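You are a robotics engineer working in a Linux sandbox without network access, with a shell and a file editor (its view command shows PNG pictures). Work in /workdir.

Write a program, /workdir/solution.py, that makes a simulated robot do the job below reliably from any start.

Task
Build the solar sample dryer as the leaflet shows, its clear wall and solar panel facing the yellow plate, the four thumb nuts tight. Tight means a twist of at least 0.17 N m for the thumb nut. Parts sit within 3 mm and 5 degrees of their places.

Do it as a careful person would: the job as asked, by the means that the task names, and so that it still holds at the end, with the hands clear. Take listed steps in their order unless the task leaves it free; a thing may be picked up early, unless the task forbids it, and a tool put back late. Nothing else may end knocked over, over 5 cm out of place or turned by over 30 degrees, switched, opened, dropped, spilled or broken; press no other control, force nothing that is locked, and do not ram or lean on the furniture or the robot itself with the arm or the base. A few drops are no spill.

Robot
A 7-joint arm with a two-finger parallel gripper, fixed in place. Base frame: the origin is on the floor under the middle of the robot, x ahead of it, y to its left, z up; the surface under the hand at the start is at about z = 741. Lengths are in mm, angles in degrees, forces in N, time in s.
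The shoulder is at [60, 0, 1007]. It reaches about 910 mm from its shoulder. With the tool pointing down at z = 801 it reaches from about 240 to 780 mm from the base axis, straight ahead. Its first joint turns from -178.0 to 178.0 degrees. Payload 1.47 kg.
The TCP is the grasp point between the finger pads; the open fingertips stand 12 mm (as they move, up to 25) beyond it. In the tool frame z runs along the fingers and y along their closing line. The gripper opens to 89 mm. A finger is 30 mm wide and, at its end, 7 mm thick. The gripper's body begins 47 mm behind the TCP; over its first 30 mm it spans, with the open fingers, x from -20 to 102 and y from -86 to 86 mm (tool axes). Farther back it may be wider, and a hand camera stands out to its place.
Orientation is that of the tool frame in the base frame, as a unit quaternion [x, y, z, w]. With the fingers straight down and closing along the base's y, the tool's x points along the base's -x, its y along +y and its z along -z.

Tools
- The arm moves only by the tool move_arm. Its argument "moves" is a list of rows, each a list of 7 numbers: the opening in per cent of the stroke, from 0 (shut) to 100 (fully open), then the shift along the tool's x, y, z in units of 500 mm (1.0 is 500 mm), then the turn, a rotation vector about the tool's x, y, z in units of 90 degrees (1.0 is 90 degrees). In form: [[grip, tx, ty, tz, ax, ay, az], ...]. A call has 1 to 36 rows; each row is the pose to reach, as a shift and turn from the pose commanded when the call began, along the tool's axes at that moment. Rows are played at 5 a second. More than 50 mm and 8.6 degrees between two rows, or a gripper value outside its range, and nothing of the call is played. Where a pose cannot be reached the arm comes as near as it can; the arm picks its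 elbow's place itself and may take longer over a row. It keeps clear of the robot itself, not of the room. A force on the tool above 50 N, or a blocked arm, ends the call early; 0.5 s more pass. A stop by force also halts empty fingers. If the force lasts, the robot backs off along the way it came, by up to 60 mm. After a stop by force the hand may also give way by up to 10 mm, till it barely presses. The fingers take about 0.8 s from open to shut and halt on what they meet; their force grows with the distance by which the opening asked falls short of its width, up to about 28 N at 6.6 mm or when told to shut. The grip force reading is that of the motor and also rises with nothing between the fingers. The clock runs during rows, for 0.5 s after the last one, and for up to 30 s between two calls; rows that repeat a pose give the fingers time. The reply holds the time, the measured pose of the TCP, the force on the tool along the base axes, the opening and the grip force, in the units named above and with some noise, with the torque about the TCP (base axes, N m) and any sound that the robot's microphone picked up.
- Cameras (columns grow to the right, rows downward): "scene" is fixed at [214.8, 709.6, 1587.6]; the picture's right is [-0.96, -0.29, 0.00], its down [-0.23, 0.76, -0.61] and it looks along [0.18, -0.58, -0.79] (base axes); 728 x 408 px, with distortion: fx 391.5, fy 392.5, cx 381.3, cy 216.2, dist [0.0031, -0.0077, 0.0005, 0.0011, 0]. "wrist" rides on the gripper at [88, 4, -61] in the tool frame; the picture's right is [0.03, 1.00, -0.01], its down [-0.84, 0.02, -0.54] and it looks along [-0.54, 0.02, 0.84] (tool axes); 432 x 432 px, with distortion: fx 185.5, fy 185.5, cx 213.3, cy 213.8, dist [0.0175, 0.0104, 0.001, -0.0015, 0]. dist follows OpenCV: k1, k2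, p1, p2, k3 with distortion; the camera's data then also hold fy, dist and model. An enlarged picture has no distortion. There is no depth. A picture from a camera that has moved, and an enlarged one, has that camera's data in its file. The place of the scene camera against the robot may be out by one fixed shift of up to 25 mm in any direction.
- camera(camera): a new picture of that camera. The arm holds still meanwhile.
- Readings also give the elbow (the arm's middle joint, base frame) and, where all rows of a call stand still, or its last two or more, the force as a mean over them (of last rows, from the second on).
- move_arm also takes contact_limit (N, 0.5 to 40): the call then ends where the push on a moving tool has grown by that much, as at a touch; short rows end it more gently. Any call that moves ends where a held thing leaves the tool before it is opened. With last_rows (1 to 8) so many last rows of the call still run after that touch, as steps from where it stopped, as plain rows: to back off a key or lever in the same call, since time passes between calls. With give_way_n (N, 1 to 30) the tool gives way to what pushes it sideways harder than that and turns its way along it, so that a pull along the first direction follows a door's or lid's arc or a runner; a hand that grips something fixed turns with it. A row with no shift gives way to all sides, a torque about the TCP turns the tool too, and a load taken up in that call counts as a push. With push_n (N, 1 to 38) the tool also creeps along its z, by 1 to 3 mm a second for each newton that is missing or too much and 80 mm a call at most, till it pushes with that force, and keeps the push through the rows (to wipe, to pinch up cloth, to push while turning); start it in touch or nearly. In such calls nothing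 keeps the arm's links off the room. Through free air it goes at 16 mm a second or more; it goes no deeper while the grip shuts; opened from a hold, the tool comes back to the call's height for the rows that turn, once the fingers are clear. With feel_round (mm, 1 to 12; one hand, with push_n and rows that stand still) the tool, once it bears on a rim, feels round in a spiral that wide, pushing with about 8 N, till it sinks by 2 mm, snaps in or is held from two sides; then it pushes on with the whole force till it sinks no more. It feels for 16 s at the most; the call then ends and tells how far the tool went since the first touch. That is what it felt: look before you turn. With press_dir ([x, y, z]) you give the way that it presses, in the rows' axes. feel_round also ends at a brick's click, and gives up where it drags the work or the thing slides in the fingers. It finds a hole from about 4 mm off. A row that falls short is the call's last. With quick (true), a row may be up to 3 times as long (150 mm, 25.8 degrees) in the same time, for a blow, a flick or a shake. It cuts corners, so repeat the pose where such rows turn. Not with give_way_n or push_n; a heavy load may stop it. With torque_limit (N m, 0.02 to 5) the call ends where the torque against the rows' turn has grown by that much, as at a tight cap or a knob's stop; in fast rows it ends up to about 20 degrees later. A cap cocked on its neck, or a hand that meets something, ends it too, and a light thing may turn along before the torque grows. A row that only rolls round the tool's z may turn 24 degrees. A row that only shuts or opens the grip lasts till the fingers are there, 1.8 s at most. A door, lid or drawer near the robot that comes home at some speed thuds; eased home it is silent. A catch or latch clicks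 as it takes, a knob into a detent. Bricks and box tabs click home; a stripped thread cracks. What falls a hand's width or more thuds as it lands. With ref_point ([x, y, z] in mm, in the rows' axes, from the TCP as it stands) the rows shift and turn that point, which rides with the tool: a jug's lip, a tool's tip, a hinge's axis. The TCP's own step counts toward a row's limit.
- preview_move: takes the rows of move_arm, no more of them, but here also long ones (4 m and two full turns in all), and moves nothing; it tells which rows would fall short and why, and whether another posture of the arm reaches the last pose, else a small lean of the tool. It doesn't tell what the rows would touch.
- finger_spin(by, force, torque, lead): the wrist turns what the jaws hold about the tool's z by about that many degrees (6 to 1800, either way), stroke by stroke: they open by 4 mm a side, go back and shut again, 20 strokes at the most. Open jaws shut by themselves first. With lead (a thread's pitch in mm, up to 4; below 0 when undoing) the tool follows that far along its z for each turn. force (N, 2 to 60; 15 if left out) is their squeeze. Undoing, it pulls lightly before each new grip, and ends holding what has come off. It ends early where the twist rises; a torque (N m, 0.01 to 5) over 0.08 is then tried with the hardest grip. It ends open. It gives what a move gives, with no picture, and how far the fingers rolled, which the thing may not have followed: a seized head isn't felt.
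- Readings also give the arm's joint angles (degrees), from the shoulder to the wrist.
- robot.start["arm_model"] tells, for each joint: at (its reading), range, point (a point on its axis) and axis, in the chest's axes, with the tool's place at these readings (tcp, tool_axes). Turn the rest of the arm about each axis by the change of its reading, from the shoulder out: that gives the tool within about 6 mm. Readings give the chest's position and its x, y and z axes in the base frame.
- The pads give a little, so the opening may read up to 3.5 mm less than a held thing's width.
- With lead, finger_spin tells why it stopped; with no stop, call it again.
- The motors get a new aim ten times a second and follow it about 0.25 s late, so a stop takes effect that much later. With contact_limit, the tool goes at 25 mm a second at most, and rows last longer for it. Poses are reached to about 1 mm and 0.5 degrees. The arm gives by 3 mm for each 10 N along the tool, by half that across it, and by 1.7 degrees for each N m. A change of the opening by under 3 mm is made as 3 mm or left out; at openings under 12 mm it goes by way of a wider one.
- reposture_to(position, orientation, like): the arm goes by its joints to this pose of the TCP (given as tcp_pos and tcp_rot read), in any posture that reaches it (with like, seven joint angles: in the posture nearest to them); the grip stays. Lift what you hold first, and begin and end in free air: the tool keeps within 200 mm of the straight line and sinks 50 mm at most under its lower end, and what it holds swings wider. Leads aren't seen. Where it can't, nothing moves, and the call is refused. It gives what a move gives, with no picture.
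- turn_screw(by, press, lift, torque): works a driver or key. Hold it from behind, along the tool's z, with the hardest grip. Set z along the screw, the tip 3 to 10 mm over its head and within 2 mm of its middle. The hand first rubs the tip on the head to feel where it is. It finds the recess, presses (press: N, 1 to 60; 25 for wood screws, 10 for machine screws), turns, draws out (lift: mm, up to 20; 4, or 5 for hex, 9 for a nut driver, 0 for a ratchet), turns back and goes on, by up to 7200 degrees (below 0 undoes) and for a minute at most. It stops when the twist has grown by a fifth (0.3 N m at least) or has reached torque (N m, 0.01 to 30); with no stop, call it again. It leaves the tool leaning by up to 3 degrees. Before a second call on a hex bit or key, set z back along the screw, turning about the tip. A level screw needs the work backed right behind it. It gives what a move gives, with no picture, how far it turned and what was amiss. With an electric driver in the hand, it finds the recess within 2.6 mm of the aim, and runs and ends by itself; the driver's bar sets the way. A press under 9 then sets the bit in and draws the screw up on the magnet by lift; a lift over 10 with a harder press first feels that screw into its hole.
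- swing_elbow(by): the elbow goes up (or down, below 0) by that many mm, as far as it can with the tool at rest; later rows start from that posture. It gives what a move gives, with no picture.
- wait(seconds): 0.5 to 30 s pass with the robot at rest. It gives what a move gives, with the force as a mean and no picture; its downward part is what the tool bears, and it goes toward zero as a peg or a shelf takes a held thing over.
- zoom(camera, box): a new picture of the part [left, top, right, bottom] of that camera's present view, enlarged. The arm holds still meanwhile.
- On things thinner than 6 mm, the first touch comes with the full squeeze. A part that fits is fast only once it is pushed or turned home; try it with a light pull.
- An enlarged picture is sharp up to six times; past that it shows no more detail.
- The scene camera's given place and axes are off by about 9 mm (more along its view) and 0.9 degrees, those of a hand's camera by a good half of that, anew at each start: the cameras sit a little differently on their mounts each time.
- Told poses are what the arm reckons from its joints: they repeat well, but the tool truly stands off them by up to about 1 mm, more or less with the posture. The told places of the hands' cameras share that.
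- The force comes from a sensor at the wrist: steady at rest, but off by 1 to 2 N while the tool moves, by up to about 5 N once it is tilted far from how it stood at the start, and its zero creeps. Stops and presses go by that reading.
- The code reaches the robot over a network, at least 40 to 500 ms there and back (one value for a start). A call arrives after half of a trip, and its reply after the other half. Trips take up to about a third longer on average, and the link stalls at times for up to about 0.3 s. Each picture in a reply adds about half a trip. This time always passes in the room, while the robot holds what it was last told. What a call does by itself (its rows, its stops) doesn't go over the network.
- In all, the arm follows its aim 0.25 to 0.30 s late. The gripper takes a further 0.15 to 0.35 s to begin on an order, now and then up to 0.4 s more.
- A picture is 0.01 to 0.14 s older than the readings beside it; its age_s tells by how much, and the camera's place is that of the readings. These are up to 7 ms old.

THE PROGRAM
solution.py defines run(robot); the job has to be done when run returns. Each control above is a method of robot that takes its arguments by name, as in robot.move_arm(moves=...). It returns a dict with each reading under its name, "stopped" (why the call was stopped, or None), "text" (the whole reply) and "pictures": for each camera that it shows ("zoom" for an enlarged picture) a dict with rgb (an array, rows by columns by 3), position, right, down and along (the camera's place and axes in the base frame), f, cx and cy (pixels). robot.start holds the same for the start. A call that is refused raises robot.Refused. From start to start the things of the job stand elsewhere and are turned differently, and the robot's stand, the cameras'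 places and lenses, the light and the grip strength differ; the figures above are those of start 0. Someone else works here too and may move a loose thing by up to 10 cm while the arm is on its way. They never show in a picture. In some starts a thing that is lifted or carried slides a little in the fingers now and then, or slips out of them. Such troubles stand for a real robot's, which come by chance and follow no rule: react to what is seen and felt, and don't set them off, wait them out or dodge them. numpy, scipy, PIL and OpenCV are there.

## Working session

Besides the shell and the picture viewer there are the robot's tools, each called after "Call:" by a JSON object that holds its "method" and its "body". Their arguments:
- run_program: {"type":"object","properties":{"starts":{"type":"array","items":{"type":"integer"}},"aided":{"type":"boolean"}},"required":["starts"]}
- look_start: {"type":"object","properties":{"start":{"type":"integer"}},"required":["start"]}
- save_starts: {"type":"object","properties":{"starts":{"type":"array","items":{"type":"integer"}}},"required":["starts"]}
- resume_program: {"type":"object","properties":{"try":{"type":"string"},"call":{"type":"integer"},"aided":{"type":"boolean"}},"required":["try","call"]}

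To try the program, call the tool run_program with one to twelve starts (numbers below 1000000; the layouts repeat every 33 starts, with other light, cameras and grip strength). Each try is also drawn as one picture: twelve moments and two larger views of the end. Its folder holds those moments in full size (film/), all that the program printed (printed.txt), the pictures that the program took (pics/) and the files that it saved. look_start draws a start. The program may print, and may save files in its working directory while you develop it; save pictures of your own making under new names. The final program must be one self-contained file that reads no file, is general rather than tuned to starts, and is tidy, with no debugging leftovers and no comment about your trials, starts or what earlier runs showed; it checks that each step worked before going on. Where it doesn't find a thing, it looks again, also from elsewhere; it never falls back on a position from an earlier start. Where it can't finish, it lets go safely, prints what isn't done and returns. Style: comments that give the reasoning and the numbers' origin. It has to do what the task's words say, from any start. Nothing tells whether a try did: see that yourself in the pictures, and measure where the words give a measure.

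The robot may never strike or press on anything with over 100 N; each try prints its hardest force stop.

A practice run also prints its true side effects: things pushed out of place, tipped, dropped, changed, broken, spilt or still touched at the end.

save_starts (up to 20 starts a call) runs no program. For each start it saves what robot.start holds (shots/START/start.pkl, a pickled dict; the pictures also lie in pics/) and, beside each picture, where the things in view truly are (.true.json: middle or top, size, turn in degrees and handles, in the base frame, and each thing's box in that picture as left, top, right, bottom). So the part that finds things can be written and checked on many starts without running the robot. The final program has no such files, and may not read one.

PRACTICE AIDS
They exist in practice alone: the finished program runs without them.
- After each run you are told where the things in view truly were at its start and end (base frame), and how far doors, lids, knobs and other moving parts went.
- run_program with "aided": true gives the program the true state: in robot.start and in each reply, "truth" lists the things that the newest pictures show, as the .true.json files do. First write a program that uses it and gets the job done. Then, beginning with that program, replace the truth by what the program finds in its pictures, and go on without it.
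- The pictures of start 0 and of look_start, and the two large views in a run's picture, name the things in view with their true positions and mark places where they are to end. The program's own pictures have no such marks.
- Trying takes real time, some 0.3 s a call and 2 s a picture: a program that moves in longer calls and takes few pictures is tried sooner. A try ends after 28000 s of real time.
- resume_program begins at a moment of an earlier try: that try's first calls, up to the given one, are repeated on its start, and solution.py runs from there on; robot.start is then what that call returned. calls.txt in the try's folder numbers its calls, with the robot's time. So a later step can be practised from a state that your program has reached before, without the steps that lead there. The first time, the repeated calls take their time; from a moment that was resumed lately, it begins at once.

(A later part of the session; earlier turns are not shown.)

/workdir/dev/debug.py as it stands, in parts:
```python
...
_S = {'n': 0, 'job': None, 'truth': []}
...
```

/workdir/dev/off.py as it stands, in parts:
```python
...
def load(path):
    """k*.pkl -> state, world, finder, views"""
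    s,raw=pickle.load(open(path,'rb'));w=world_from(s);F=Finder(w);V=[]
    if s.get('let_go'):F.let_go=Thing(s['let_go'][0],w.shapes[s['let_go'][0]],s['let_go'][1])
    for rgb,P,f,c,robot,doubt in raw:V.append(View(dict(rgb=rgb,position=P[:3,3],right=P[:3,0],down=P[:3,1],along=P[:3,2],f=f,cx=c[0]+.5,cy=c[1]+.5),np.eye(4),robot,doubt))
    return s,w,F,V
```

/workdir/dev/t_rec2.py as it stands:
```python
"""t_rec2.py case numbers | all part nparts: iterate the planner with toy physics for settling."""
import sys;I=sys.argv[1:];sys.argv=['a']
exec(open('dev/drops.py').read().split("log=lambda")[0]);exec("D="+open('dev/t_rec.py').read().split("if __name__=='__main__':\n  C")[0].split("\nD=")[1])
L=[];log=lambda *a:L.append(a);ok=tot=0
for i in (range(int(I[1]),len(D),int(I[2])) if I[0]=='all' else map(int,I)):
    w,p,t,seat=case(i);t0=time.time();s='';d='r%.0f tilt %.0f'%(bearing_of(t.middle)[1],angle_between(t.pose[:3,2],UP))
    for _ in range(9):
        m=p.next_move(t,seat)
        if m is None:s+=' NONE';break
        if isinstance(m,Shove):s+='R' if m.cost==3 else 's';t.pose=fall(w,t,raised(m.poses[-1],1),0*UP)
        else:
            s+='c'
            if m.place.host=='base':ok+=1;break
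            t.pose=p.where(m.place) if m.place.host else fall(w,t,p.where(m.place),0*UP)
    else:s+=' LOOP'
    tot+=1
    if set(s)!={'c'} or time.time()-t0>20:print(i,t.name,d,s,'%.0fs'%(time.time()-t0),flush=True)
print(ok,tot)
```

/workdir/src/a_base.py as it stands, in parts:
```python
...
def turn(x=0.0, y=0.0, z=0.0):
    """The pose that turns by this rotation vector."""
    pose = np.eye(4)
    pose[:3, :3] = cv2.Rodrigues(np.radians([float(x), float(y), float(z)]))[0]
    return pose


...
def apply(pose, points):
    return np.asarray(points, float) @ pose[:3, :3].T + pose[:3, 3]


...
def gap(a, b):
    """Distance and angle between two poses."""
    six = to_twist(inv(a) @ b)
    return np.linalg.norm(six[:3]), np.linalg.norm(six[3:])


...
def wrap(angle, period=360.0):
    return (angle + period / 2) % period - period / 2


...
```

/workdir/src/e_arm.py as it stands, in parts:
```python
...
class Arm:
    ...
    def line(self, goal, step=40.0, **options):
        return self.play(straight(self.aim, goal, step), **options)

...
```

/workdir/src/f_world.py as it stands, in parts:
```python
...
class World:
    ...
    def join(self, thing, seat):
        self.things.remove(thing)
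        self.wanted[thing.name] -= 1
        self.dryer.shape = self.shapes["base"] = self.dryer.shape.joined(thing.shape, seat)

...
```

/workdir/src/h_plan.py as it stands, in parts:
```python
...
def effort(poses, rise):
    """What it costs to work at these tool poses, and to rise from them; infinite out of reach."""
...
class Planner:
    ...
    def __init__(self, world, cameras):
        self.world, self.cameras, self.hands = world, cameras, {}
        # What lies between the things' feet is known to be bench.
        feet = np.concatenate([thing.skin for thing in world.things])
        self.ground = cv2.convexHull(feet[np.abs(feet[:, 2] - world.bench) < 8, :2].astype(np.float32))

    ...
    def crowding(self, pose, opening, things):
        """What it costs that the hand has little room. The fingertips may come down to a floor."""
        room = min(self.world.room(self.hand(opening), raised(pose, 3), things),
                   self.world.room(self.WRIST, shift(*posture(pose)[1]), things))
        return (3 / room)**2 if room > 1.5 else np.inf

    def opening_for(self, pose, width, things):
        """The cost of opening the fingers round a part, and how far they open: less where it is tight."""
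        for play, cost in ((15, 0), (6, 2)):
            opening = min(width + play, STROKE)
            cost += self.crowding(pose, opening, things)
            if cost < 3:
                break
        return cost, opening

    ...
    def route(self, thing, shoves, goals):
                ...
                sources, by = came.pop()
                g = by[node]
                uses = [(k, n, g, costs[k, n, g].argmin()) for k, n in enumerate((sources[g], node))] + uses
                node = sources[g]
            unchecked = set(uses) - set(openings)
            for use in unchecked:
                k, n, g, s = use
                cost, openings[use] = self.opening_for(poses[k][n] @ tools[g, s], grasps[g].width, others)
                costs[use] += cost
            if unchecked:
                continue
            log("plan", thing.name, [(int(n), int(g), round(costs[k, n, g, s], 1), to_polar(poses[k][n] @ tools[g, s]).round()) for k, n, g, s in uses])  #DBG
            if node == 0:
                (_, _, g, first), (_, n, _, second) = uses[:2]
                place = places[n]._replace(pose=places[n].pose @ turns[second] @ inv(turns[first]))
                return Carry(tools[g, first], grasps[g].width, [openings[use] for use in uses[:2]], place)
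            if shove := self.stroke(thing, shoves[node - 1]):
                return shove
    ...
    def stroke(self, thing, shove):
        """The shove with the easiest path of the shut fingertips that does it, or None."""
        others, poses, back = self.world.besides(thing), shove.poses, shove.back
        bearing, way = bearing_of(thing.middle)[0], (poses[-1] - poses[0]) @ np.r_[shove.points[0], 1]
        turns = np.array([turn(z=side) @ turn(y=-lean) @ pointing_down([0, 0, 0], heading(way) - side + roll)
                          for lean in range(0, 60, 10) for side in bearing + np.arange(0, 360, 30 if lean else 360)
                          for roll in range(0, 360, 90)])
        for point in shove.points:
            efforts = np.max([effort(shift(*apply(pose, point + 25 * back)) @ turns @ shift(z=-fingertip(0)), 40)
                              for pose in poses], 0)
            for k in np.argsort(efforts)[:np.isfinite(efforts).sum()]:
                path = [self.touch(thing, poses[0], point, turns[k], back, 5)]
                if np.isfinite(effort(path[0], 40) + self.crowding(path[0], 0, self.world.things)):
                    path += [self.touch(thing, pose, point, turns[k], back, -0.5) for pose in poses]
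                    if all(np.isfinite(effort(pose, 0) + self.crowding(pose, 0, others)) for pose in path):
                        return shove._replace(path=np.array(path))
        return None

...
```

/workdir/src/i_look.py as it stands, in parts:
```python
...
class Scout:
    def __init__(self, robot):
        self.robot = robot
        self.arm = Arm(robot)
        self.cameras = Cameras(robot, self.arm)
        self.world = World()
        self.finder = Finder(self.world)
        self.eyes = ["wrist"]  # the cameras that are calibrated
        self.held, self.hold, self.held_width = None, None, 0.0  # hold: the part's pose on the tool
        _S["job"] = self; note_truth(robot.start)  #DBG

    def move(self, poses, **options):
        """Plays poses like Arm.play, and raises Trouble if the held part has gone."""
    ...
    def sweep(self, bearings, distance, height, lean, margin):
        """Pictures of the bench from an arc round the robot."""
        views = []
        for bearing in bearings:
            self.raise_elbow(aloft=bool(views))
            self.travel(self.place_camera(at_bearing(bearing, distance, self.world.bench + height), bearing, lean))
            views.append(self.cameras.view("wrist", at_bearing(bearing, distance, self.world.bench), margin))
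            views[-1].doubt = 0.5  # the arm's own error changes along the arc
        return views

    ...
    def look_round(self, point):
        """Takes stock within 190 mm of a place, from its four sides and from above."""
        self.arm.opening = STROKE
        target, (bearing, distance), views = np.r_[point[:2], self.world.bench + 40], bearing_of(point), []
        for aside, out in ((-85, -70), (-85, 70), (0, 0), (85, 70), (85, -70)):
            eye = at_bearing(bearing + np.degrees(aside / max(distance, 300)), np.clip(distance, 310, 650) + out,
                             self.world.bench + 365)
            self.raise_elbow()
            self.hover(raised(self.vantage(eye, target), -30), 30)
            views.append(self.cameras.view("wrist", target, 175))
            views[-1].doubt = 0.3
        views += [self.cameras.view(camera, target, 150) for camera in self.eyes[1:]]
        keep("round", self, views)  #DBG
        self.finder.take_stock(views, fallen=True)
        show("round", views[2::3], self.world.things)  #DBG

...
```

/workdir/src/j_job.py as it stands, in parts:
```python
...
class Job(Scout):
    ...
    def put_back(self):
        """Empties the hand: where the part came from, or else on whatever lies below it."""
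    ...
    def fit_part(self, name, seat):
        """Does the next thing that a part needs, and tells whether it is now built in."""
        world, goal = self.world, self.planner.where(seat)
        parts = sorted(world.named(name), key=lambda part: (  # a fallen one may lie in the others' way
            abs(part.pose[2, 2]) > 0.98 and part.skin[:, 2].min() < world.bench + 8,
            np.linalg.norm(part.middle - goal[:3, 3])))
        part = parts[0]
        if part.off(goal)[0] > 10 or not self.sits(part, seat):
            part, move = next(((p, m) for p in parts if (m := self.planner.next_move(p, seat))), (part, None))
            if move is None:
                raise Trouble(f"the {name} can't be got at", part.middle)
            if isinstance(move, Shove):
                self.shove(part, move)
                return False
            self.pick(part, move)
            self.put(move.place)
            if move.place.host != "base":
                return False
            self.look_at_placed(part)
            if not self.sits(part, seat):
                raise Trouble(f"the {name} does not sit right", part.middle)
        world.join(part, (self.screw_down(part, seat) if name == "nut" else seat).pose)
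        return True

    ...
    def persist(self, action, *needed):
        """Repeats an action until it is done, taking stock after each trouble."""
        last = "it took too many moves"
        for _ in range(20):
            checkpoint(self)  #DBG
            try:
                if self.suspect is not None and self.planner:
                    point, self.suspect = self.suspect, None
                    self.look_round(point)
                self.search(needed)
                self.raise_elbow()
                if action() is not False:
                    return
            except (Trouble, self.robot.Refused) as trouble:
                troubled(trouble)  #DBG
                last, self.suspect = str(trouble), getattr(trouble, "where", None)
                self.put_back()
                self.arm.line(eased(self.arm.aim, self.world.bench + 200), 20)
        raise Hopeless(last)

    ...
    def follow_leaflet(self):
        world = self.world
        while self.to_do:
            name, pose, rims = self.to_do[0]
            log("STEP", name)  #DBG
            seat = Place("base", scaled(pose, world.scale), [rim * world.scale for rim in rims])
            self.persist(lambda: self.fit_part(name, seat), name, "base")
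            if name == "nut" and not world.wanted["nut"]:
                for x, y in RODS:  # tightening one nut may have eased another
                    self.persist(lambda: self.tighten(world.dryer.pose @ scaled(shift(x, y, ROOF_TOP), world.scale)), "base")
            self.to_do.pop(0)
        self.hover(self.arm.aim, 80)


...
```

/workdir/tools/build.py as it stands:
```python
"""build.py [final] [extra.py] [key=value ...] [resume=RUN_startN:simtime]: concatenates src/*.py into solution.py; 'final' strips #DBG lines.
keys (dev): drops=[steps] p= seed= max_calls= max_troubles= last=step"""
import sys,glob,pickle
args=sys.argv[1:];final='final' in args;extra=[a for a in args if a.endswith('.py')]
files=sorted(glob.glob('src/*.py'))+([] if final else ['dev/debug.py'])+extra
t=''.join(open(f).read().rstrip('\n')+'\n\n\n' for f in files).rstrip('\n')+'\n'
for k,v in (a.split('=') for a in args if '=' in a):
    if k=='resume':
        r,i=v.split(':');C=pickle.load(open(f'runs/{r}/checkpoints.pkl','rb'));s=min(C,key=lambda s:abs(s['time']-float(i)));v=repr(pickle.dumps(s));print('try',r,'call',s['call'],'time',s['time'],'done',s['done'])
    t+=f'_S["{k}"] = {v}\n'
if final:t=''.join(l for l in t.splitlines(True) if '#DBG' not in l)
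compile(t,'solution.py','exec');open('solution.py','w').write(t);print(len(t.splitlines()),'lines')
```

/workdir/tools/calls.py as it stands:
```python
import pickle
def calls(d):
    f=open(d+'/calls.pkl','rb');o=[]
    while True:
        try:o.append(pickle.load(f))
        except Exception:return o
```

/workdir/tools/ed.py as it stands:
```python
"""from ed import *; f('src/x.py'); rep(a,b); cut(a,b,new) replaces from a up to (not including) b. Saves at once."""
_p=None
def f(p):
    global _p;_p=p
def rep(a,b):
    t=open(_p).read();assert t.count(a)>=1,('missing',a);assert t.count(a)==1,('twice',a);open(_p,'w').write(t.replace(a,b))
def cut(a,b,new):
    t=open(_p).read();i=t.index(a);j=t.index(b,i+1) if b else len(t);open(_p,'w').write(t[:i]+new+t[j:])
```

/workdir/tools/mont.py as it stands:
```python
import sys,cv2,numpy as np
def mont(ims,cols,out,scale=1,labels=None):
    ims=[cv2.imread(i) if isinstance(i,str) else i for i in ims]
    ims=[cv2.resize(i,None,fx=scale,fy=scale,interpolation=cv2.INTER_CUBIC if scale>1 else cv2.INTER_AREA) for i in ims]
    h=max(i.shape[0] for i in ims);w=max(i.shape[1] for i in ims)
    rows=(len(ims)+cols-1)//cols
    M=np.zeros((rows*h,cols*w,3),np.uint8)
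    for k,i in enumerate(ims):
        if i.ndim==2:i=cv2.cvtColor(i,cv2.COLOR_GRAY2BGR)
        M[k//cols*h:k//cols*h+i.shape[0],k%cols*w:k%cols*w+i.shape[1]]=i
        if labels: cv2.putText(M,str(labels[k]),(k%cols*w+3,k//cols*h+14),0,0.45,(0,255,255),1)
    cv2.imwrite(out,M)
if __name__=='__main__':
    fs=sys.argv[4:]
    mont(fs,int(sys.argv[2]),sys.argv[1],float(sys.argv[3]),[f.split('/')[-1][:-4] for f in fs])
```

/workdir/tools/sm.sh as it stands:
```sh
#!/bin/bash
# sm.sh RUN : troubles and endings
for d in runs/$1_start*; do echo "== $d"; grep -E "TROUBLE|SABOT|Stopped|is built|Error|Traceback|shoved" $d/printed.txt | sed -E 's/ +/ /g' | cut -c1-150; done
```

```bash
cd /workdir && PYTHONPATH=tools python - <<'E'
from ed import *
f('src/h_plan.py')
rep("""        self.world, self.cameras, self.hands = world, cameras, {}
""","""        self.world, self.cameras, self.hands = world, cameras, {}
        self.tried = []  # the tool poses at which this step's picks and shoves began
""")
rep("""    def opening_for(self""","""    def tries(self, pose):
        return sum(max(gap(pose, other)) < 12 for other in self.tried)

    def opening_for(self""")
rep("""                costs[use] += cost
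""","""                costs[use] += cost + 2 * self.tries(poses[k][n] @ tools[g, s])**2
""")
rep("""                if np.isfinite(effort(path[0], 40) + self.crowding(path[0], 0, self.world.things)):
""","""                if self.tries(path[0]) > 1:
                    return None
                if np.isfinite(effort(path[0], 40) + self.crowding(path[0], 0, self.world.things)):
""")
f('src/j_job.py')
rep("""            if isinstance(move, Shove):
""","""            self.planner.tried.append(move.path[0] if isinstance(move, Shove) else part.pose @ move.tool)
            if isinstance(move, Shove):
""")
rep("""            self.to_do.pop(0)
""","""            self.to_do.pop(0)
            self.planner.tried.clear()
""")
rep("""                self.put_back()
                self.arm.line(eased""","""                self.retries += 1
                self.put_back()
                self.arm.line(eased""")
f('src/i_look.py')
rep("""        _S["job"] = self;""","""        self.retries = 0  # each one moves the viewpoints, so that a second look shows something new
        _S["job"] = self;""")
rep("""        for bearing in bearings:
""","""        for bearing in np.add(bearings, wrap(9 * self.retries, 24)):
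""")
rep("""        for aside, out in ((-85, -70), (-85, 70), (0, 0), (85, 70), (85, -70)):
""","""        places = [(-85, -70, 0), (-85, 70, 0), (0, 0, 0), (85, 70, 0), (85, -70, 0)]
        for aside, out, _ in apply(turn(z=wrap(19 * self.retries, 50)), places):
""")
E
python - <<'E'
import pickle
D=pickle.load(open('/workdir/data/drops.pkl','rb'));I=[i for i,d in enumerate(D) if d[1]==17];print(len(I));open('/tmp/I1','w').write(' '.join(map(str,I[::2])));open('/tmp/I2','w').write(' '.join(map(str,I[1::2])))
E
sed -i "s/if set(s)!={'c'} or/if I[0]!='all' or set(s)!={'c'} or/" dev/t_rec2.py
(timeout 500 python dev/t_rec2.py $(cat /tmp/I1) > /tmp/o1 2>&1 &  timeout 500 python dev/t_rec2.py $(cat /tmp/I2) > /tmp/o2 2>&1; wait); cat /tmp/o1 /tmp/o2 | sed 's/ panel//' | tr '\n' ';'
```

```text
30
28 r655 tilt 160 cc 4s;58 r693 tilt 66 c 2s;88 r490 tilt 0 c 2s;118 r715 tilt 53 cc 4s;148 r701 tilt 160 cc 4s;178 r633 tilt 0 c 2s;208 r612 tilt 39 c 2s;238 r762 tilt 0 c 2s;296 r743 tilt 66 c 2s;410 r550 tilt 53 cc 4s;440 r672 tilt 0 c 2s;470 r724 tilt 39 c 2s;528 r567 tilt 160 ccc 6s;558 r705 tilt 39 c 2s;588 r587 tilt 39 c 2s;15 15;29 r650 tilt 24 c 2s;59 r724 tilt 0 c 2s;89 r480 tilt 0 c 2s;119 r719 tilt 24 c 2s;149 r622 tilt 56 c 3s;179 r683 tilt 39 c 2s;209 r549 tilt 0 c 2s;239 r747 tilt 160 scc 6s;297 r735 tilt 24 c 2s;411 r622 tilt 66 c 2s;441 r622 tilt 160 ccc 6s;471 r709 tilt 39 c 2s;529 r667 tilt 160 ccc 6s;559 r655 tilt 53 c 2s;589 r626 tilt 39 c 2s;15 15;
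```

```bash
cd /workdir && rm -rf runs/009* runs/010* runs/016* runs/017* runs/019* runs/021* runs/022*; python tools/build.py; df -h . | tail -1
```

```text
2167 lines
/dev/vda        252G  2.6G   79G   4% /
```

Call:
{"method": "run_program", "body": {"starts": [1,2,3,5,6,7,8,9,12,13,14,15], "aided": true}}

```text
start 1: the program ran to its end; ended at 1727 s after 565 calls; force stops 0; side effects: none; picture: runs/024_start1/film.png
truly, at the start (base frame, mm): dryer base middle [493.0, 299.0, 802.0], turned -45.0 degrees; grooved post middle [380.0, 151.0, 786.0], turned 140.0 degrees; grooved post middle [463.0, 106.0, 786.0], turned -150.0 degrees; grooved post middle [619.0, 199.0, 786.0], turned 27.0 degrees; grooved post middle [420.0, 77.0, 786.0], turned -44.0 degrees; louvred wall middle [354.0, 460.0, 787.0], turned -47.0 degrees; louvred wall middle [379.0, 483.0, 787.0], turned -47.0 degrees; clear wall middle [403.0, 506.0, 787.0], turned -47.0 degrees; black wall middle [428.0, 530.0, 787.0], turned -47.0 degrees; drying screen middle [247.0, 341.0, 759.0], turned -35.0 degrees; drying screen middle [122.0, 504.0, 759.0], turned -136.0 degrees; dryer roof middle [592.0, 1.0, 754.0], turned 138.0 degrees; dryer fan middle [773.0, 186.0, 755.0], turned 40.0 degrees; square mast middle [772.0, -67.0, 782.0], turned -47.0 degrees; solar panel middle [780.0, 72.0, 763.0], turned -92.0 degrees; thumb nut middle [351.0, 380.0, 748.0], turned -112.0 degrees
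truly, at the end (base frame, mm): dryer base middle [493.0, 298.0, 802.0], turned -45.0 degrees; grooved post middle [393.0, 312.0, 802.0], turned -136.0 degrees; grooved post middle [592.0, 284.0, 802.0], turned 45.0 degrees; grooved post middle [505.0, 198.0, 802.0], turned -45.0 degrees; louvred wall middle [548.0, 240.0, 804.0], turned -136.0 degrees; clear wall middle [449.0, 254.0, 804.0], turned 135.0 degrees; drying screen middle [493.0, 298.0, 780.0], turned -45.0 degrees; drying screen middle [493.0, 298.0, 816.0], turned 134.0 degrees; dryer roof middle [493.0, 297.0, 859.0], turned -45.0 degrees; dryer fan middle [773.0, 186.0, 755.0], turned 40.0 degrees; square mast middle [772.0, -67.0, 782.0], turned -47.0 degrees; solar panel middle [801.0, 79.0, 759.0], turned -101.0 degrees; thumb nut middle [480.0, 398.0, 859.0], turned 50.0 degrees; thumb nut middle [393.0, 313.0, 859.0], turned -33.0 degrees; thumb nut middle [613.0, 330.0, 748.0], turned 67.0 degrees; thumb nut middle [592.0, 284.0, 859.0], turned 138.0 degrees

start 2: the program ran to its end; ended at 1690 s after 573 calls; force stops 0; side effects: none; picture: runs/024_start2/film.png
truly, at the start (base frame, mm): dryer base middle [548.0, 258.0, 814.0], turned 173.0 degrees; grooved post middle [483.0, 122.0, 797.0], turned 79.0 degrees; grooved post middle [300.0, -210.0, 797.0], turned 96.0 degrees; grooved post middle [381.0, 188.0, 797.0], turned -109.0 degrees; grooved post middle [390.0, 126.0, 797.0], turned 17.0 degrees; louvred wall middle [491.0, 470.0, 797.0], turned -94.0 degrees; louvred wall middle [527.0, 467.0, 797.0], turned -94.0 degrees; clear wall middle [563.0, 465.0, 797.0], turned -94.0 degrees; black wall middle [599.0, 463.0, 797.0], turned -94.0 degrees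; drying screen middle [346.0, 452.0, 768.0], turned -82.0 degrees; drying screen middle [413.0, 718.0, 768.0], turned 135.0 degrees; dryer roof middle [360.0, -44.0, 762.0], turned 15.0 degrees; dryer fan middle [718.0, -111.0, 763.0], turned 104.0 degrees; square mast middle [390.0, -195.0, 793.0], turned -94.0 degrees; solar panel middle [472.0, -244.0, 772.0], turned -174.0 degrees; thumb nut middle [266.0, 418.0, 756.0], turned -6.0 degrees
truly, at the end (base frame, mm): dryer base middle [548.0, 258.0, 814.0], turned 172.0 degrees; grooved post middle [473.0, 333.0, 814.0], turned -98.0 degrees; grooved post middle [455.0, 205.0, 814.0], turned 170.0 degrees; grooved post middle [641.0, 311.0, 814.0], turned -7.0 degrees; louvred wall middle [465.0, 268.0, 815.0], turned -98.0 degrees; clear wall middle [558.0, 322.0, 815.0], turned 172.0 degrees; drying screen middle [549.0, 257.0, 790.0], turned 172.0 degrees; drying screen middle [549.0, 258.0, 828.0], turned 172.0 degrees; dryer roof middle [549.0, 258.0, 874.0], turned 173.0 degrees; dryer fan middle [549.0, 258.0, 881.0], turned 83.0 degrees; square mast middle [541.0, 199.0, 905.0], turned -97.0 degrees; solar panel middle [542.0, 199.0, 947.0], turned 173.0 degrees; thumb nut middle [472.0, 334.0, 874.0], turned -115.0 degrees; thumb nut middle [641.0, 311.0, 874.0], turned -39.0 degrees; thumb nut middle [624.0, 182.0, 874.0], turned 174.0 degrees; thumb nut middle [455.0, 205.0, 874.0], turned 164.0 degrees

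start 3: the program ran to its end; ended at 1843 s after 584 calls; force stops 0; side effects: none; picture: runs/024_start3/film.png
truly, at the start (base frame, mm): dryer base middle [421.0, 416.0, 806.0], turned -38.0 degrees; grooved post middle [749.0, 273.0, 791.0], turned 157.0 degrees; grooved post middle [367.0, 181.0, 791.0], turned 90.0 degrees; grooved post middle [601.0, 394.0, 791.0], turned -67.0 degrees; grooved post middle [537.0, 471.0, 791.0], turned -75.0 degrees; louvred wall middle [283.0, 581.0, 791.0], turned -46.0 degrees; louvred wall middle [307.0, 604.0, 791.0], turned -46.0 degrees; clear wall middle [356.0, 650.0, 791.0], turned -46.0 degrees; black wall middle [332.0, 627.0, 791.0], turned -46.0 degrees; drying screen middle [235.0, 365.0, 764.0], turned -45.0 degrees; drying screen middle [92.0, 574.0, 764.0], turned 109.0 degrees; dryer roof middle [569.0, 155.0, 758.0], turned -47.0 degrees; dryer fan middle [637.0, 24.0, 759.0], turned 40.0 degrees; square mast middle [704.0, 56.0, 787.0], turned -46.0 degrees; solar panel middle [827.0, 64.0, 767.0], turned -135.0 degrees; thumb nut middle [441.0, 224.0, 753.0], turned 140.0 degrees
truly, at the end (base frame, mm): dryer base middle [421.0, 416.0, 806.0], turned -38.0 degrees; grooved post middle [447.0, 320.0, 806.0], turned -128.0 degrees; grooved post middle [321.0, 416.0, 806.0], turned 142.0 degrees; grooved post middle [520.0, 415.0, 806.0], turned -37.0 degrees; louvred wall middle [483.0, 368.0, 808.0], turned -128.0 degrees; clear wall middle [383.0, 368.0, 808.0], turned 143.0 degrees; drying screen middle [421.0, 417.0, 785.0], turned 143.0 degrees; drying screen middle [421.0, 416.0, 820.0], turned -38.0 degrees; dryer roof middle [420.0, 416.0, 863.0], turned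 -37.0 degrees; dryer fan middle [420.0, 416.0, 869.0], turned 53.0 degrees; square mast middle [454.0, 460.0, 891.0], turned -37.0 degrees; solar panel middle [453.0, 459.0, 931.0], turned -38.0 degrees; thumb nut middle [447.0, 319.0, 863.0], turned -32.0 degrees; thumb nut middle [395.0, 512.0, 863.0], turned 47.0 degrees; thumb nut middle [321.0, 416.0, 863.0], turned -157.0 degrees; thumb nut middle [521.0, 415.0, 863.0], turned 110.0 degrees

start 5: the program did not end by itself; ended at 121 s after 86 calls; force stops 0; side effects: none; picture: runs/024_start5/film.png
truly, at the start (base frame, mm): dryer base middle [376.0, 337.0, 805.0], turned -40.0 degrees; grooved post middle [423.0, 484.0, 790.0], turned -157.0 degrees; grooved post middle [293.0, 226.0, 790.0], turned 93.0 degrees; grooved post middle [222.0, 438.0, 790.0], turned -21.0 degrees; grooved post middle [680.0, 118.0, 790.0], turned 33.0 degrees; louvred wall middle [209.0, 521.0, 790.0], turned -40.0 degrees; louvred wall middle [231.0, 547.0, 790.0], turned -40.0 degrees; clear wall middle [252.0, 572.0, 790.0], turned -40.0 degrees; black wall middle [274.0, 597.0, 790.0], turned -40.0 degrees; drying screen middle [157.0, 351.0, 763.0], turned -50.0 degrees; drying screen middle [-12.0, 505.0, 763.0], turned 171.0 degrees; dryer roof middle [566.0, 200.0, 758.0], turned -33.0 degrees; dryer fan middle [311.0, 175.0, 759.0], turned 88.0 degrees; square mast middle [682.0, 44.0, 786.0], turned -40.0 degrees; solar panel middle [742.0, 259.0, 767.0], turned 153.0 degrees; thumb nut middle [213.0, 244.0, 752.0], turned -45.0 degrees
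truly, at the end (base frame, mm): dryer base middle [376.0, 337.0, 805.0], turned -40.0 degrees; grooved post middle [423.0, 484.0, 790.0], turned -157.0 degrees; grooved post middle [293.0, 226.0, 790.0], turned 93.0 degrees; grooved post middle [222.0, 438.0, 790.0], turned -21.0 degrees; grooved post middle [680.0, 118.0, 790.0], turned 33.0 degrees; louvred wall middle [209.0, 521.0, 790.0], turned -40.0 degrees; louvred wall middle [231.0, 547.0, 790.0], turned -40.0 degrees; clear wall middle [252.0, 572.0, 790.0], turned -40.0 degrees; black wall middle [274.0, 597.0, 790.0], turned -40.0 degrees; drying screen middle [157.0, 351.0, 763.0], turned -50.0 degrees; drying screen middle [-12.0, 505.0, 763.0], turned 171.0 degrees; dryer roof middle [566.0, 200.0, 758.0], turned -33.0 degrees; dryer fan middle [311.0, 175.0, 759.0], turned 88.0 degrees; square mast middle [682.0, 44.0, 786.0], turned -40.0 degrees; solar panel middle [742.0, 259.0, 767.0], turned 153.0 degrees; thumb nut middle [213.0, 244.0, 752.0], turned -45.0 degrees
  14.1 reposture [  6.3 -29.5 -29.1 128.5 -20.5  55.7  16. ]
  55.4 cal [ 0.28 -2.31  0.45  0.11 -0.   -0.27 -2.31  3.83  4.75  0.23 -0.04] 0.68 8 [168, 259, 222, 171, 0, 0]
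  59.6 reposture [ 40.1 -44.7  40.7 118.9  24.7 101.4 -30.1]
  69.9 reposture [ 66.2 -34.4 -28.  120.3 -13.9  95.3  17.2]
  79.9 reposture [-12.  -34.7 -29.1 120.1 -14.7  95.8  18.2]
 104.3 reposture [ 1.2  6.9 28.8 95.2 -4.6 55.9  2.9]
 114.7 reposture [53.9  6.7 27.6 95.4 -4.7 55.5  3.4]
 120.8 keep 1 survey
 120.8 found leaflet [(array([535., 627., 868.]), 0, array([0.8 , 1.28]))]
 120.8 found rack [(array([241., 558., 756.]), 0, array([0.55, 4.1 ]))]

start 6: the program ran to its end; ended at 2129 s after 741 calls; force stops 0; side effects: none; picture: runs/024_start6/film.png
truly, at the start (base frame, mm): dryer base middle [486.0, 31.0, 807.0], turned -96.0 degrees; grooved post middle [317.0, 136.0, 790.0], turned 104.0 degrees; grooved post middle [375.0, -393.0, 790.0], turned -12.0 degrees; grooved post middle [612.0, 173.0, 790.0], turned -114.0 degrees; grooved post middle [624.0, 7.0, 790.0], turned 40.0 degrees; louvred wall middle [472.0, 310.0, 791.0], turned -87.0 degrees; louvred wall middle [508.0, 312.0, 791.0], turned -87.0 degrees; clear wall middle [543.0, 314.0, 791.0], turned -87.0 degrees; black wall middle [578.0, 315.0, 791.0], turned -87.0 degrees; drying screen middle [319.0, 318.0, 762.0], turned 14.0 degrees; drying screen middle [397.0, 550.0, 762.0], turned -8.0 degrees; dryer roof middle [426.0, -183.0, 756.0], turned -95.0 degrees; dryer fan middle [712.0, -379.0, 757.0], turned -89.0 degrees; square mast middle [446.0, -361.0, 786.0], turned -87.0 degrees; solar panel middle [607.0, -254.0, 766.0], turned -163.0 degrees; thumb nut middle [428.0, 268.0, 751.0], turned 112.0 degrees
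truly, at the end (base frame, mm): dryer base middle [484.0, 28.0, 807.0], turned -98.0 degrees; grooved post middle [433.0, 118.0, 807.0], turned 82.0 degrees; grooved post middle [411.0, -46.0, 807.0], turned -9.0 degrees; grooved post middle [559.0, 101.0, 807.0], turned -98.0 degrees; louvred wall middle [495.0, 110.0, 808.0], turned 172.0 degrees; clear wall middle [422.0, 36.0, 808.0], turned -98.0 degrees; drying screen middle [483.0, 28.0, 784.0], turned 82.0 degrees; drying screen middle [483.0, 29.0, 821.0], turned 83.0 degrees; dryer roof middle [484.0, 28.0, 866.0], turned -98.0 degrees; dryer fan middle [485.0, 28.0, 873.0], turned -98.0 degrees; square mast middle [542.0, 20.0, 896.0], turned -8.0 degrees; solar panel middle [541.0, 20.0, 937.0], turned -98.0 degrees; thumb nut middle [410.0, -46.0, 866.0], turned 164.0 degrees; thumb nut middle [558.0, 102.0, 866.0], turned -18.0 degrees; thumb nut middle [536.0, -63.0, 866.0], turned 10.0 degrees; thumb nut middle [433.0, 119.0, 866.0], turned 80.0 degrees

start 7: the program ran to its end; ended at 2015 s after 718 calls; force stops 0; side effects: none; picture: runs/024_start7/film.png
truly, at the start (base frame, mm): dryer base middle [551.0, 398.0, 806.0], turned -116.0 degrees; grooved post middle [428.0, 185.0, 790.0], turned 53.0 degrees; grooved post middle [693.0, -10.0, 790.0], turned -128.0 degrees; grooved post middle [709.0, 285.0, 790.0], turned 57.0 degrees; grooved post middle [871.0, 11.0, 790.0], turned 32.0 degrees; louvred wall middle [316.0, 569.0, 790.0], turned -44.0 degrees; louvred wall middle [340.0, 594.0, 790.0], turned -44.0 degrees; clear wall middle [363.0, 618.0, 790.0], turned -44.0 degrees; black wall middle [387.0, 642.0, 790.0], turned -44.0 degrees; drying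 screen middle [213.0, 494.0, 763.0], turned 106.0 degrees; drying screen middle [186.0, 717.0, 763.0], turned 80.0 degrees; dryer roof middle [594.0, 126.0, 757.0], turned -59.0 degrees; dryer fan middle [734.0, 183.0, 758.0], turned 151.0 degrees; square mast middle [755.0, 60.0, 786.0], turned -44.0 degrees; solar panel middle [880.0, 199.0, 766.0], turned -116.0 degrees; thumb nut middle [396.0, 425.0, 752.0], turned -113.0 degrees
truly, at the end (base frame, mm): dryer base middle [550.0, 398.0, 806.0], turned -116.0 degrees; grooved post middle [641.0, 443.0, 806.0], turned 156.0 degrees; grooved post middle [570.0, 299.0, 806.0], turned 62.0 degrees; grooved post middle [460.0, 354.0, 806.0], turned -26.0 degrees; louvred wall middle [514.0, 327.0, 807.0], turned 154.0 degrees; black wall middle [606.0, 371.0, 807.0], turned -116.0 degrees; drying screen middle [549.0, 399.0, 820.0], turned 64.0 degrees; dryer roof middle [550.0, 399.0, 863.0], turned -116.0 degrees; dryer fan middle [550.0, 399.0, 870.0], turned -116.0 degrees; square mast middle [600.0, 374.0, 892.0], turned -26.0 degrees; solar panel middle [600.0, 374.0, 932.0], turned -116.0 degrees; thumb nut middle [641.0, 443.0, 863.0], turned -149.0 degrees; thumb nut middle [570.0, 299.0, 863.0], turned 48.0 degrees; thumb nut middle [460.0, 353.0, 863.0], turned 79.0 degrees; thumb nut middle [531.0, 498.0, 863.0], turned 35.0 degrees; leaflet middle [715.0, 636.0, 871.0], turned -47.0 degrees

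start 8: the program ran to its end; ended at 2126 s after 639 calls; force stops 0; side effects: none; picture: runs/024_start8/film.png
truly, at the start (base frame, mm): dryer base middle [505.0, 309.0, 808.0], turned -42.0 degrees; grooved post middle [648.0, 341.0, 791.0], turned -28.0 degrees; grooved post middle [432.0, 145.0, 791.0], turned -11.0 degrees; grooved post middle [632.0, 174.0, 791.0], turned -81.0 degrees; grooved post middle [749.0, 24.0, 791.0], turned 170.0 degrees; louvred wall middle [384.0, 520.0, 792.0], turned -57.0 degrees; louvred wall middle [414.0, 540.0, 792.0], turned -57.0 degrees; clear wall middle [444.0, 559.0, 792.0], turned -57.0 degrees; black wall middle [475.0, 578.0, 792.0], turned -57.0 degrees; drying screen middle [295.0, 412.0, 763.0], turned -67.0 degrees; drying screen middle [285.0, 689.0, 763.0], turned -105.0 degrees; dryer roof middle [563.0, 15.0, 757.0], turned -48.0 degrees; dryer fan middle [713.0, 155.0, 758.0], turned -158.0 degrees; square mast middle [699.0, -74.0, 787.0], turned -57.0 degrees; solar panel middle [831.0, -43.0, 763.0], turned -64.0 degrees; thumb nut middle [316.0, 217.0, 751.0], turned -178.0 degrees
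truly, at the end (base frame, mm): dryer base middle [505.0, 309.0, 808.0], turned -42.0 degrees; grooved post middle [611.0, 300.0, 808.0], turned -43.0 degrees; grooved post middle [485.0, 413.0, 808.0], turned 49.0 degrees; grooved post middle [398.0, 317.0, 808.0], turned -42.0 degrees; grooved post middle [524.0, 204.0, 808.0], turned -132.0 degrees; louvred wall middle [567.0, 251.0, 810.0], turned -132.0 degrees; clear wall middle [461.0, 260.0, 810.0], turned 138.0 degrees; drying screen middle [504.0, 309.0, 785.0], turned 138.0 degrees; drying screen middle [505.0, 309.0, 823.0], turned 138.0 degrees; dryer roof middle [505.0, 309.0, 868.0], turned -42.0 degrees; dryer fan middle [505.0, 310.0, 875.0], turned -132.0 degrees; square mast middle [544.0, 354.0, 899.0], turned -42.0 degrees; solar panel middle [544.0, 353.0, 941.0], turned -42.0 degrees; thumb nut middle [399.0, 317.0, 868.0], turned 121.0 degrees; thumb nut middle [611.0, 300.0, 868.0], turned 108.0 degrees; thumb nut middle [485.0, 413.0, 868.0], turned -112.0 degrees

start 9: the program ran to its end; ended at 1608 s after 580 calls; force stops 0; side effects: none; picture: runs/024_start9/film.png
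truly, at the start (base frame, mm): dryer base middle [457.0, 350.0, 795.0], turned -55.0 degrees; grooved post middle [532.0, 467.0, 779.0], turned 140.0 degrees; grooved post middle [582.0, 400.0, 779.0], turned -52.0 degrees; grooved post middle [492.0, 20.0, 779.0], turned 22.0 degrees; grooved post middle [720.0, 255.0, 779.0], turned 8.0 degrees; louvred wall middle [311.0, 533.0, 780.0], turned -46.0 degrees; louvred wall middle [336.0, 557.0, 780.0], turned -46.0 degrees; clear wall middle [386.0, 605.0, 780.0], turned -46.0 degrees; black wall middle [361.0, 581.0, 780.0], turned -46.0 degrees; drying screen middle [260.0, 408.0, 752.0], turned 48.0 degrees; drying screen middle [123.0, 505.0, 752.0], turned -134.0 degrees; dryer roof middle [583.0, 94.0, 746.0], turned -37.0 degrees; dryer fan middle [810.0, -18.0, 747.0], turned 67.0 degrees; square mast middle [748.0, 27.0, 775.0], turned -55.0 degrees; solar panel middle [822.0, 175.0, 755.0], turned 151.0 degrees; thumb nut middle [361.0, 183.0, 740.0], turned -97.0 degrees
truly, at the end (base frame, mm): dryer base middle [457.0, 349.0, 795.0], turned -56.0 degrees; grooved post middle [463.0, 452.0, 795.0], turned 127.0 degrees; grooved post middle [452.0, 248.0, 795.0], turned 34.0 degrees; grooved post middle [360.0, 382.0, 795.0], turned 35.0 degrees; louvred wall middle [411.0, 417.0, 797.0], turned -146.0 degrees; clear wall middle [406.0, 315.0, 797.0], turned -56.0 degrees; drying screen middle [458.0, 350.0, 773.0], turned 124.0 degrees; drying screen middle [458.0, 350.0, 809.0], turned -56.0 degrees; dryer roof middle [458.0, 350.0, 853.0], turned -56.0 degrees; dryer fan middle [458.0, 350.0, 860.0], turned 124.0 degrees; square mast middle [505.0, 382.0, 882.0], turned -55.0 degrees; solar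 panel middle [504.0, 381.0, 923.0], turned -55.0 degrees; thumb nut middle [360.0, 381.0, 853.0], turned -13.0 degrees; thumb nut middle [554.0, 318.0, 853.0], turned -7.0 degrees; thumb nut middle [463.0, 452.0, 853.0], turned 90.0 degrees; thumb nut middle [452.0, 247.0, 853.0], turned 101.0 degrees

start 12: the program ran to its end; ended at 1882 s after 673 calls; force stops 0; side effects: none; picture: runs/024_start12/film.png
truly, at the start (base frame, mm): dryer base middle [471.0, 56.0, 794.0], turned -157.0 degrees; grooved post middle [611.0, -235.0, 778.0], turned 46.0 degrees; grooved post middle [750.0, -294.0, 778.0], turned 10.0 degrees; grooved post middle [667.0, -121.0, 778.0], turned -157.0 degrees; grooved post middle [574.0, -21.0, 778.0], turned -152.0 degrees; louvred wall middle [438.0, 315.0, 779.0], turned -76.0 degrees; louvred wall middle [471.0, 324.0, 779.0], turned -76.0 degrees; clear wall middle [504.0, 332.0, 779.0], turned -76.0 degrees; black wall middle [537.0, 341.0, 779.0], turned -76.0 degrees; drying screen middle [335.0, 258.0, 752.0], turned 103.0 degrees; drying screen middle [380.0, 507.0, 752.0], turned -30.0 degrees; dryer roof middle [464.0, -191.0, 746.0], turned -81.0 degrees; dryer fan middle [598.0, -140.0, 747.0], turned 65.0 degrees; square mast middle [550.0, -348.0, 775.0], turned -76.0 degrees; solar panel middle [704.0, -197.0, 755.0], turned 86.0 degrees; thumb nut middle [339.0, -46.0, 740.0], turned 113.0 degrees
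truly, at the end (base frame, mm): dryer base middle [471.0, 57.0, 794.0], turned -157.0 degrees; grooved post middle [520.0, 145.0, 794.0], turned 113.0 degrees; grooved post middle [373.0, 81.0, 794.0], turned -67.0 degrees; grooved post middle [568.0, 32.0, 794.0], turned -155.0 degrees; grooved post middle [421.0, -31.0, 794.0], turned -69.0 degrees; louvred wall middle [397.0, 25.0, 796.0], turned 113.0 degrees; clear wall middle [447.0, 113.0, 796.0], turned -157.0 degrees; drying screen middle [470.0, 57.0, 772.0], turned 24.0 degrees; drying screen middle [471.0, 58.0, 808.0], turned 23.0 degrees; dryer roof middle [471.0, 57.0, 851.0], turned -157.0 degrees; dryer fan middle [471.0, 57.0, 858.0], turned 113.0 degrees; square mast middle [493.0, 5.0, 880.0], turned 23.0 degrees; solar panel middle [492.0, 6.0, 919.0], turned -156.0 degrees; thumb nut middle [421.0, -31.0, 851.0], turned 7.0 degrees; thumb nut middle [373.0, 82.0, 851.0], turned -135.0 degrees; thumb nut middle [568.0, 32.0, 851.0], turned 60.0 degrees

start 13: the program did not end by itself; ended at 135 s after 86 calls; force stops 0; side effects: none; picture: runs/024_start13/film.png
truly, at the start (base frame, mm): dryer base middle [482.0, -5.0, 798.0], turned -81.0 degrees; grooved post middle [647.0, 54.0, 782.0], turned -79.0 degrees; grooved post middle [603.0, -121.0, 782.0], turned 113.0 degrees; grooved post middle [690.0, 7.0, 782.0], turned 79.0 degrees; grooved post middle [614.0, -54.0, 782.0], turned -64.0 degrees; louvred wall middle [494.0, 265.0, 782.0], turned -88.0 degrees; louvred wall middle [529.0, 266.0, 782.0], turned -88.0 degrees; clear wall middle [599.0, 268.0, 782.0], turned -88.0 degrees; black wall middle [564.0, 267.0, 782.0], turned -88.0 degrees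; drying screen middle [317.0, 254.0, 754.0], turned -87.0 degrees; drying screen middle [405.0, 447.0, 754.0], turned 120.0 degrees; dryer roof middle [414.0, -243.0, 748.0], turned -103.0 degrees; dryer fan middle [577.0, -263.0, 749.0], turned -164.0 degrees; square mast middle [485.0, -395.0, 778.0], turned -101.0 degrees; solar panel middle [539.0, -476.0, 757.0], turned -158.0 degrees; thumb nut middle [401.0, 224.0, 742.0], turned -22.0 degrees
truly, at the end (base frame, mm): dryer base middle [482.0, -5.0, 798.0], turned -81.0 degrees; grooved post middle [647.0, 54.0, 782.0], turned -79.0 degrees; grooved post middle [603.0, -121.0, 782.0], turned 113.0 degrees; grooved post middle [690.0, 7.0, 782.0], turned 79.0 degrees; grooved post middle [614.0, -54.0, 782.0], turned -64.0 degrees; louvred wall middle [494.0, 265.0, 782.0], turned -88.0 degrees; louvred wall middle [529.0, 266.0, 782.0], turned -88.0 degrees; clear wall middle [599.0, 268.0, 782.0], turned -88.0 degrees; black wall middle [564.0, 267.0, 782.0], turned -88.0 degrees; drying screen middle [317.0, 254.0, 754.0], turned -87.0 degrees; drying screen middle [405.0, 447.0, 754.0], turned 120.0 degrees; dryer roof middle [414.0, -243.0, 748.0], turned -103.0 degrees; dryer fan middle [577.0, -263.0, 749.0], turned -164.0 degrees; square mast middle [485.0, -395.0, 778.0], turned -101.0 degrees; solar panel middle [539.0, -476.0, 757.0], turned -158.0 degrees; thumb nut middle [401.0, 224.0, 742.0], turned -22.0 degrees
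   4.0 reposture [ 44.7 -31.8  35.5 126.4  25.6  59.3 -19.8]
  14.5 reposture [ 38.7 -30.1 -30.8 127.3 -21.9  57.2  16.8]
  59.6 cal [  2.84  -1.77 -16.46   0.03  -0.05  -0.14   2.43   0.17  -5.87   0.08   0.02] 0.71 8 [0, 0, 0, 227, 198, 0]
  65.3 reposture [ 43.2 -42.2  39.9 119.5  23.1  99.1 -28.1]
  76.9 reposture [ 65.5 -33.3 -28.5 120.2 -13.6  94.7  16.3]
  88.2 reposture [-12.8 -33.9 -29.4 120.3 -14.4  94.8  17.3]
 112.9 reposture [-9.5  7.  26.1 95.4 -4.  55.4  2.4]
 124.8 reposture [41.5  6.9 26.7 95.6 -4.5 55.2  2.8]
 134.4 keep 1 survey
 134.4 found leaflet [(array([821., 109., 864.]), 0, array([0.86, 1.45]))]
 134.4 found rack [(array([546., 267., 746.]), 0, array([0.62, 4.37]))]
 134.4 found roof [(array([ 414., -242.,  748.]), 0, array([0.61, 5.64]))]

start 14: the program ran to its end; ended at 1911 s after 618 calls; force stops 0; side effects: none; picture: runs/024_start14/film.png
truly, at the start (base frame, mm): dryer base middle [449.0, 230.0, 793.0], turned -65.0 degrees; grooved post middle [606.0, 160.0, 777.0], turned 125.0 degrees; grooved post middle [685.0, 239.0, 777.0], turned 18.0 degrees; grooved post middle [586.0, 113.0, 777.0], turned -46.0 degrees; grooved post middle [373.0, 78.0, 777.0], turned -162.0 degrees; louvred wall middle [451.0, 458.0, 778.0], turned -75.0 degrees; louvred wall middle [484.0, 466.0, 778.0], turned -75.0 degrees; clear wall middle [548.0, 484.0, 778.0], turned 105.0 degrees; black wall middle [516.0, 475.0, 778.0], turned 105.0 degrees; drying screen middle [337.0, 414.0, 751.0], turned 159.0 degrees; drying screen middle [299.0, 637.0, 751.0], turned 142.0 degrees; dryer roof middle [483.0, -62.0, 745.0], turned -90.0 degrees; dryer fan middle [751.0, -7.0, 746.0], turned -54.0 degrees; square mast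 middle [570.0, -204.0, 773.0], turned -75.0 degrees; solar panel middle [712.0, -184.0, 754.0], turned -35.0 degrees; thumb nut middle [444.0, 592.0, 739.0], turned 117.0 degrees
truly, at the end (base frame, mm): dryer base middle [448.0, 230.0, 793.0], turned -65.0 degrees; grooved post middle [537.0, 185.0, 793.0], turned 115.0 degrees; grooved post middle [428.0, 133.0, 793.0], turned 26.0 degrees; grooved post middle [359.0, 275.0, 793.0], turned -154.0 degrees; louvred wall middle [483.0, 159.0, 794.0], turned -155.0 degrees; clear wall middle [394.0, 204.0, 794.0], turned -64.0 degrees; drying screen middle [449.0, 231.0, 771.0], turned 116.0 degrees; drying screen middle [448.0, 230.0, 806.0], turned 116.0 degrees; dryer roof middle [448.0, 231.0, 849.0], turned -64.0 degrees; dryer fan middle [449.0, 231.0, 856.0], turned -64.0 degrees; square mast middle [498.0, 255.0, 877.0], turned -64.0 degrees; solar panel middle [497.0, 255.0, 916.0], turned -65.0 degrees; thumb nut middle [360.0, 275.0, 849.0], turned -160.0 degrees; thumb nut middle [537.0, 185.0, 849.0], turned 159.0 degrees; thumb nut middle [469.0, 327.0, 849.0], turned 169.0 degrees; thumb nut middle [428.0, 133.0, 849.0], turned -23.0 degrees

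start 15: the program ran to its end; ended at 2135 s after 707 calls; force stops 0; side effects: none; picture: runs/024_start15/film.png
truly, at the start (base frame, mm): dryer base middle [564.0, 227.0, 806.0], turned -66.0 degrees; grooved post middle [871.0, 101.0, 789.0], turned -165.0 degrees; grooved post middle [476.0, -40.0, 789.0], turned 124.0 degrees; grooved post middle [755.0, 177.0, 789.0], turned 81.0 degrees; grooved post middle [625.0, -216.0, 789.0], turned -28.0 degrees; louvred wall middle [414.0, 430.0, 790.0], turned -54.0 degrees; louvred wall middle [443.0, 450.0, 790.0], turned -54.0 degrees; clear wall middle [471.0, 470.0, 790.0], turned -54.0 degrees; black wall middle [499.0, 491.0, 790.0], turned -54.0 degrees; drying screen middle [324.0, 310.0, 762.0], turned -24.0 degrees; drying screen middle [272.0, 630.0, 762.0], turned 135.0 degrees; dryer roof middle [629.0, -66.0, 756.0], turned -35.0 degrees; dryer fan middle [799.0, 70.0, 757.0], turned 57.0 degrees; square mast middle [759.0, -147.0, 785.0], turned -54.0 degrees; solar panel middle [895.0, -172.0, 765.0], turned 12.0 degrees; thumb nut middle [427.0, 87.0, 750.0], turned 40.0 degrees
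truly, at the end (base frame, mm): dryer base middle [564.0, 227.0, 806.0], turned -66.0 degrees; grooved post middle [588.0, 328.0, 806.0], turned -64.0 degrees; grooved post middle [473.0, 276.0, 806.0], turned 114.0 degrees; grooved post middle [540.0, 126.0, 806.0], turned 25.0 degrees; louvred wall middle [530.0, 301.0, 807.0], turned -156.0 degrees; clear wall middle [506.0, 201.0, 807.0], turned -66.0 degrees; drying screen middle [564.0, 226.0, 783.0], turned 114.0 degrees; drying screen middle [564.0, 226.0, 820.0], turned 114.0 degrees; dryer roof middle [564.0, 226.0, 864.0], turned -66.0 degrees; dryer fan middle [564.0, 226.0, 871.0], turned 114.0 degrees; square mast middle [617.0, 250.0, 894.0], turned 24.0 degrees; solar panel middle [616.0, 250.0, 935.0], turned -66.0 degrees; thumb nut middle [473.0, 276.0, 864.0], turned 65.0 degrees; thumb nut middle [540.0, 126.0, 864.0], turned -116.0 degrees; thumb nut middle [655.0, 177.0, 864.0], turned -71.0 degrees; thumb nut middle [588.0, 328.0, 864.0], turned 112.0 degrees
```

```bash
cd /workdir; tools/sm.sh 024
```

```text
== runs/024_start1
 600.0 TROUBLE the roof is not where it was seen
1176.7 TROUBLE the fingers met something
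1423.9 TROUBLE the nut can't be got at
1468.6 TROUBLE the nut can't be got at
1512.2 TROUBLE the nut can't be got at
1555.7 TROUBLE the nut can't be got at
1608.9 TROUBLE the nut can't be got at
1651.7 TROUBLE the nut can't be got at
1695.0 TROUBLE the nut can't be got at
Stopped, as DEV CAP. Not done: nut, fan, mast, panel.
== runs/024_start12
1581.4 shoved panel [-0.8 0. -0.5] None
1659.8 TROUBLE the panel does not show where it was let go
1790.7 TROUBLE the panel is not where it was seen
The dryer is built and its four nuts are tight.
== runs/024_start13
== runs/024_start14
 339.9 TROUBLE the post slipped out
 668.3 TROUBLE the clear wall slipped out
1872.0 TROUBLE the panel does not sit right
The dryer is built and its four nuts are tight.
== runs/024_start15
1725.0 TROUBLE the panel does not show where it was let go
1796.2 shoved panel [ 1.3 -0.8 -1.9] None
1858.5 TROUBLE the panel is not where it was seen
1921.1 TROUBLE the fingers met something
1971.7 TROUBLE the fingers met something
2054.1 TROUBLE the panel slipped out
The dryer is built and its four nuts are tight.
== runs/024_start2
 191.8 TROUBLE the post slipped out
The dryer is built and its four nuts are tight.
== runs/024_start3
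 517.6 TROUBLE the screen slipped out
The dryer is built and its four nuts are tight.
== runs/024_start5
== runs/024_start6
 461.9 TROUBLE the screen slipped out
 685.1 TROUBLE the fingers met something
 891.0 TROUBLE the nut lies askew in the fingers
The dryer is built and its four nuts are tight.
== runs/024_start7
 713.5 TROUBLE the nut slipped out
The dryer is built and its four nuts are tight.
== runs/024_start8
1908.3 shoved panel [-0.6 0.5 0.4] None
1953.2 TROUBLE the fingers met something
1993.0 TROUBLE the fingers met something
2040.8 shoved panel [-0.3 0.4 1.3] None
The dryer is built and its four nuts are tight.
== runs/024_start9
 804.1 TROUBLE the fingers met something
The dryer is built and its four nuts are tight.
```

```bash
cd /workdir; free -m; cat /sys/fs/cgroup/memory.max /sys/fs/cgroup/memory.events 2>/dev/null; dmesg 2>/dev/null | grep -iE "oom|killed" | tail -5 | cut -c1-250; tail -3 runs/024_start5/printed.txt | cut -c1-200; ls runs/024_start5; cat dev/off.py
```

```text
               total        used        free      shared  buff/cache   available
Mem:            3984         268        3797          13          84        3715
Swap:              0           0           0
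 120.8 keep 1 survey
 120.8 found leaflet [(array([535., 627., 868.]), 0, array([0.8 , 1.28]))]
 120.8 found rack [(array([241., 558., 756.]), 0, array([0.55, 4.1 ]))]
calls.txt
checkpoints.pkl
film
film.png
k01_survey.pkl
pics
printed.txt
solution.py
import glob,sys,pickle,time
sys.path.insert(0,'tools')
from mont import mont
from calls import calls
exec(compile(''.join(open(f).read() for f in sorted(glob.glob('src/*.py'))+['dev/debug.py']),'all','exec'))
NAMES={'grooved post':'post','drying screen':'screen','dryer roof':'roof','dryer fan':'fan','square mast':'mast','solar panel':'panel','thumb nut':'nut','dryer base':'base'}
def load(path):
    """k*.pkl -> state, world, finder, views"""
    s,raw=pickle.load(open(path,'rb'));w=world_from(s);F=Finder(w);V=[]
    if s.get('let_go'):F.let_go=Thing(s['let_go'][0],w.shapes[s['let_go'][0]],s['let_go'][1])
    for rgb,P,f,c,robot,doubt in raw:V.append(View(dict(rgb=rgb,position=P[:3,3],right=P[:3,0],down=P[:3,1],along=P[:3,2],f=f,cx=c[0]+.5,cy=c[1]+.5),np.eye(4),robot,doubt))
    return s,w,F,V
```

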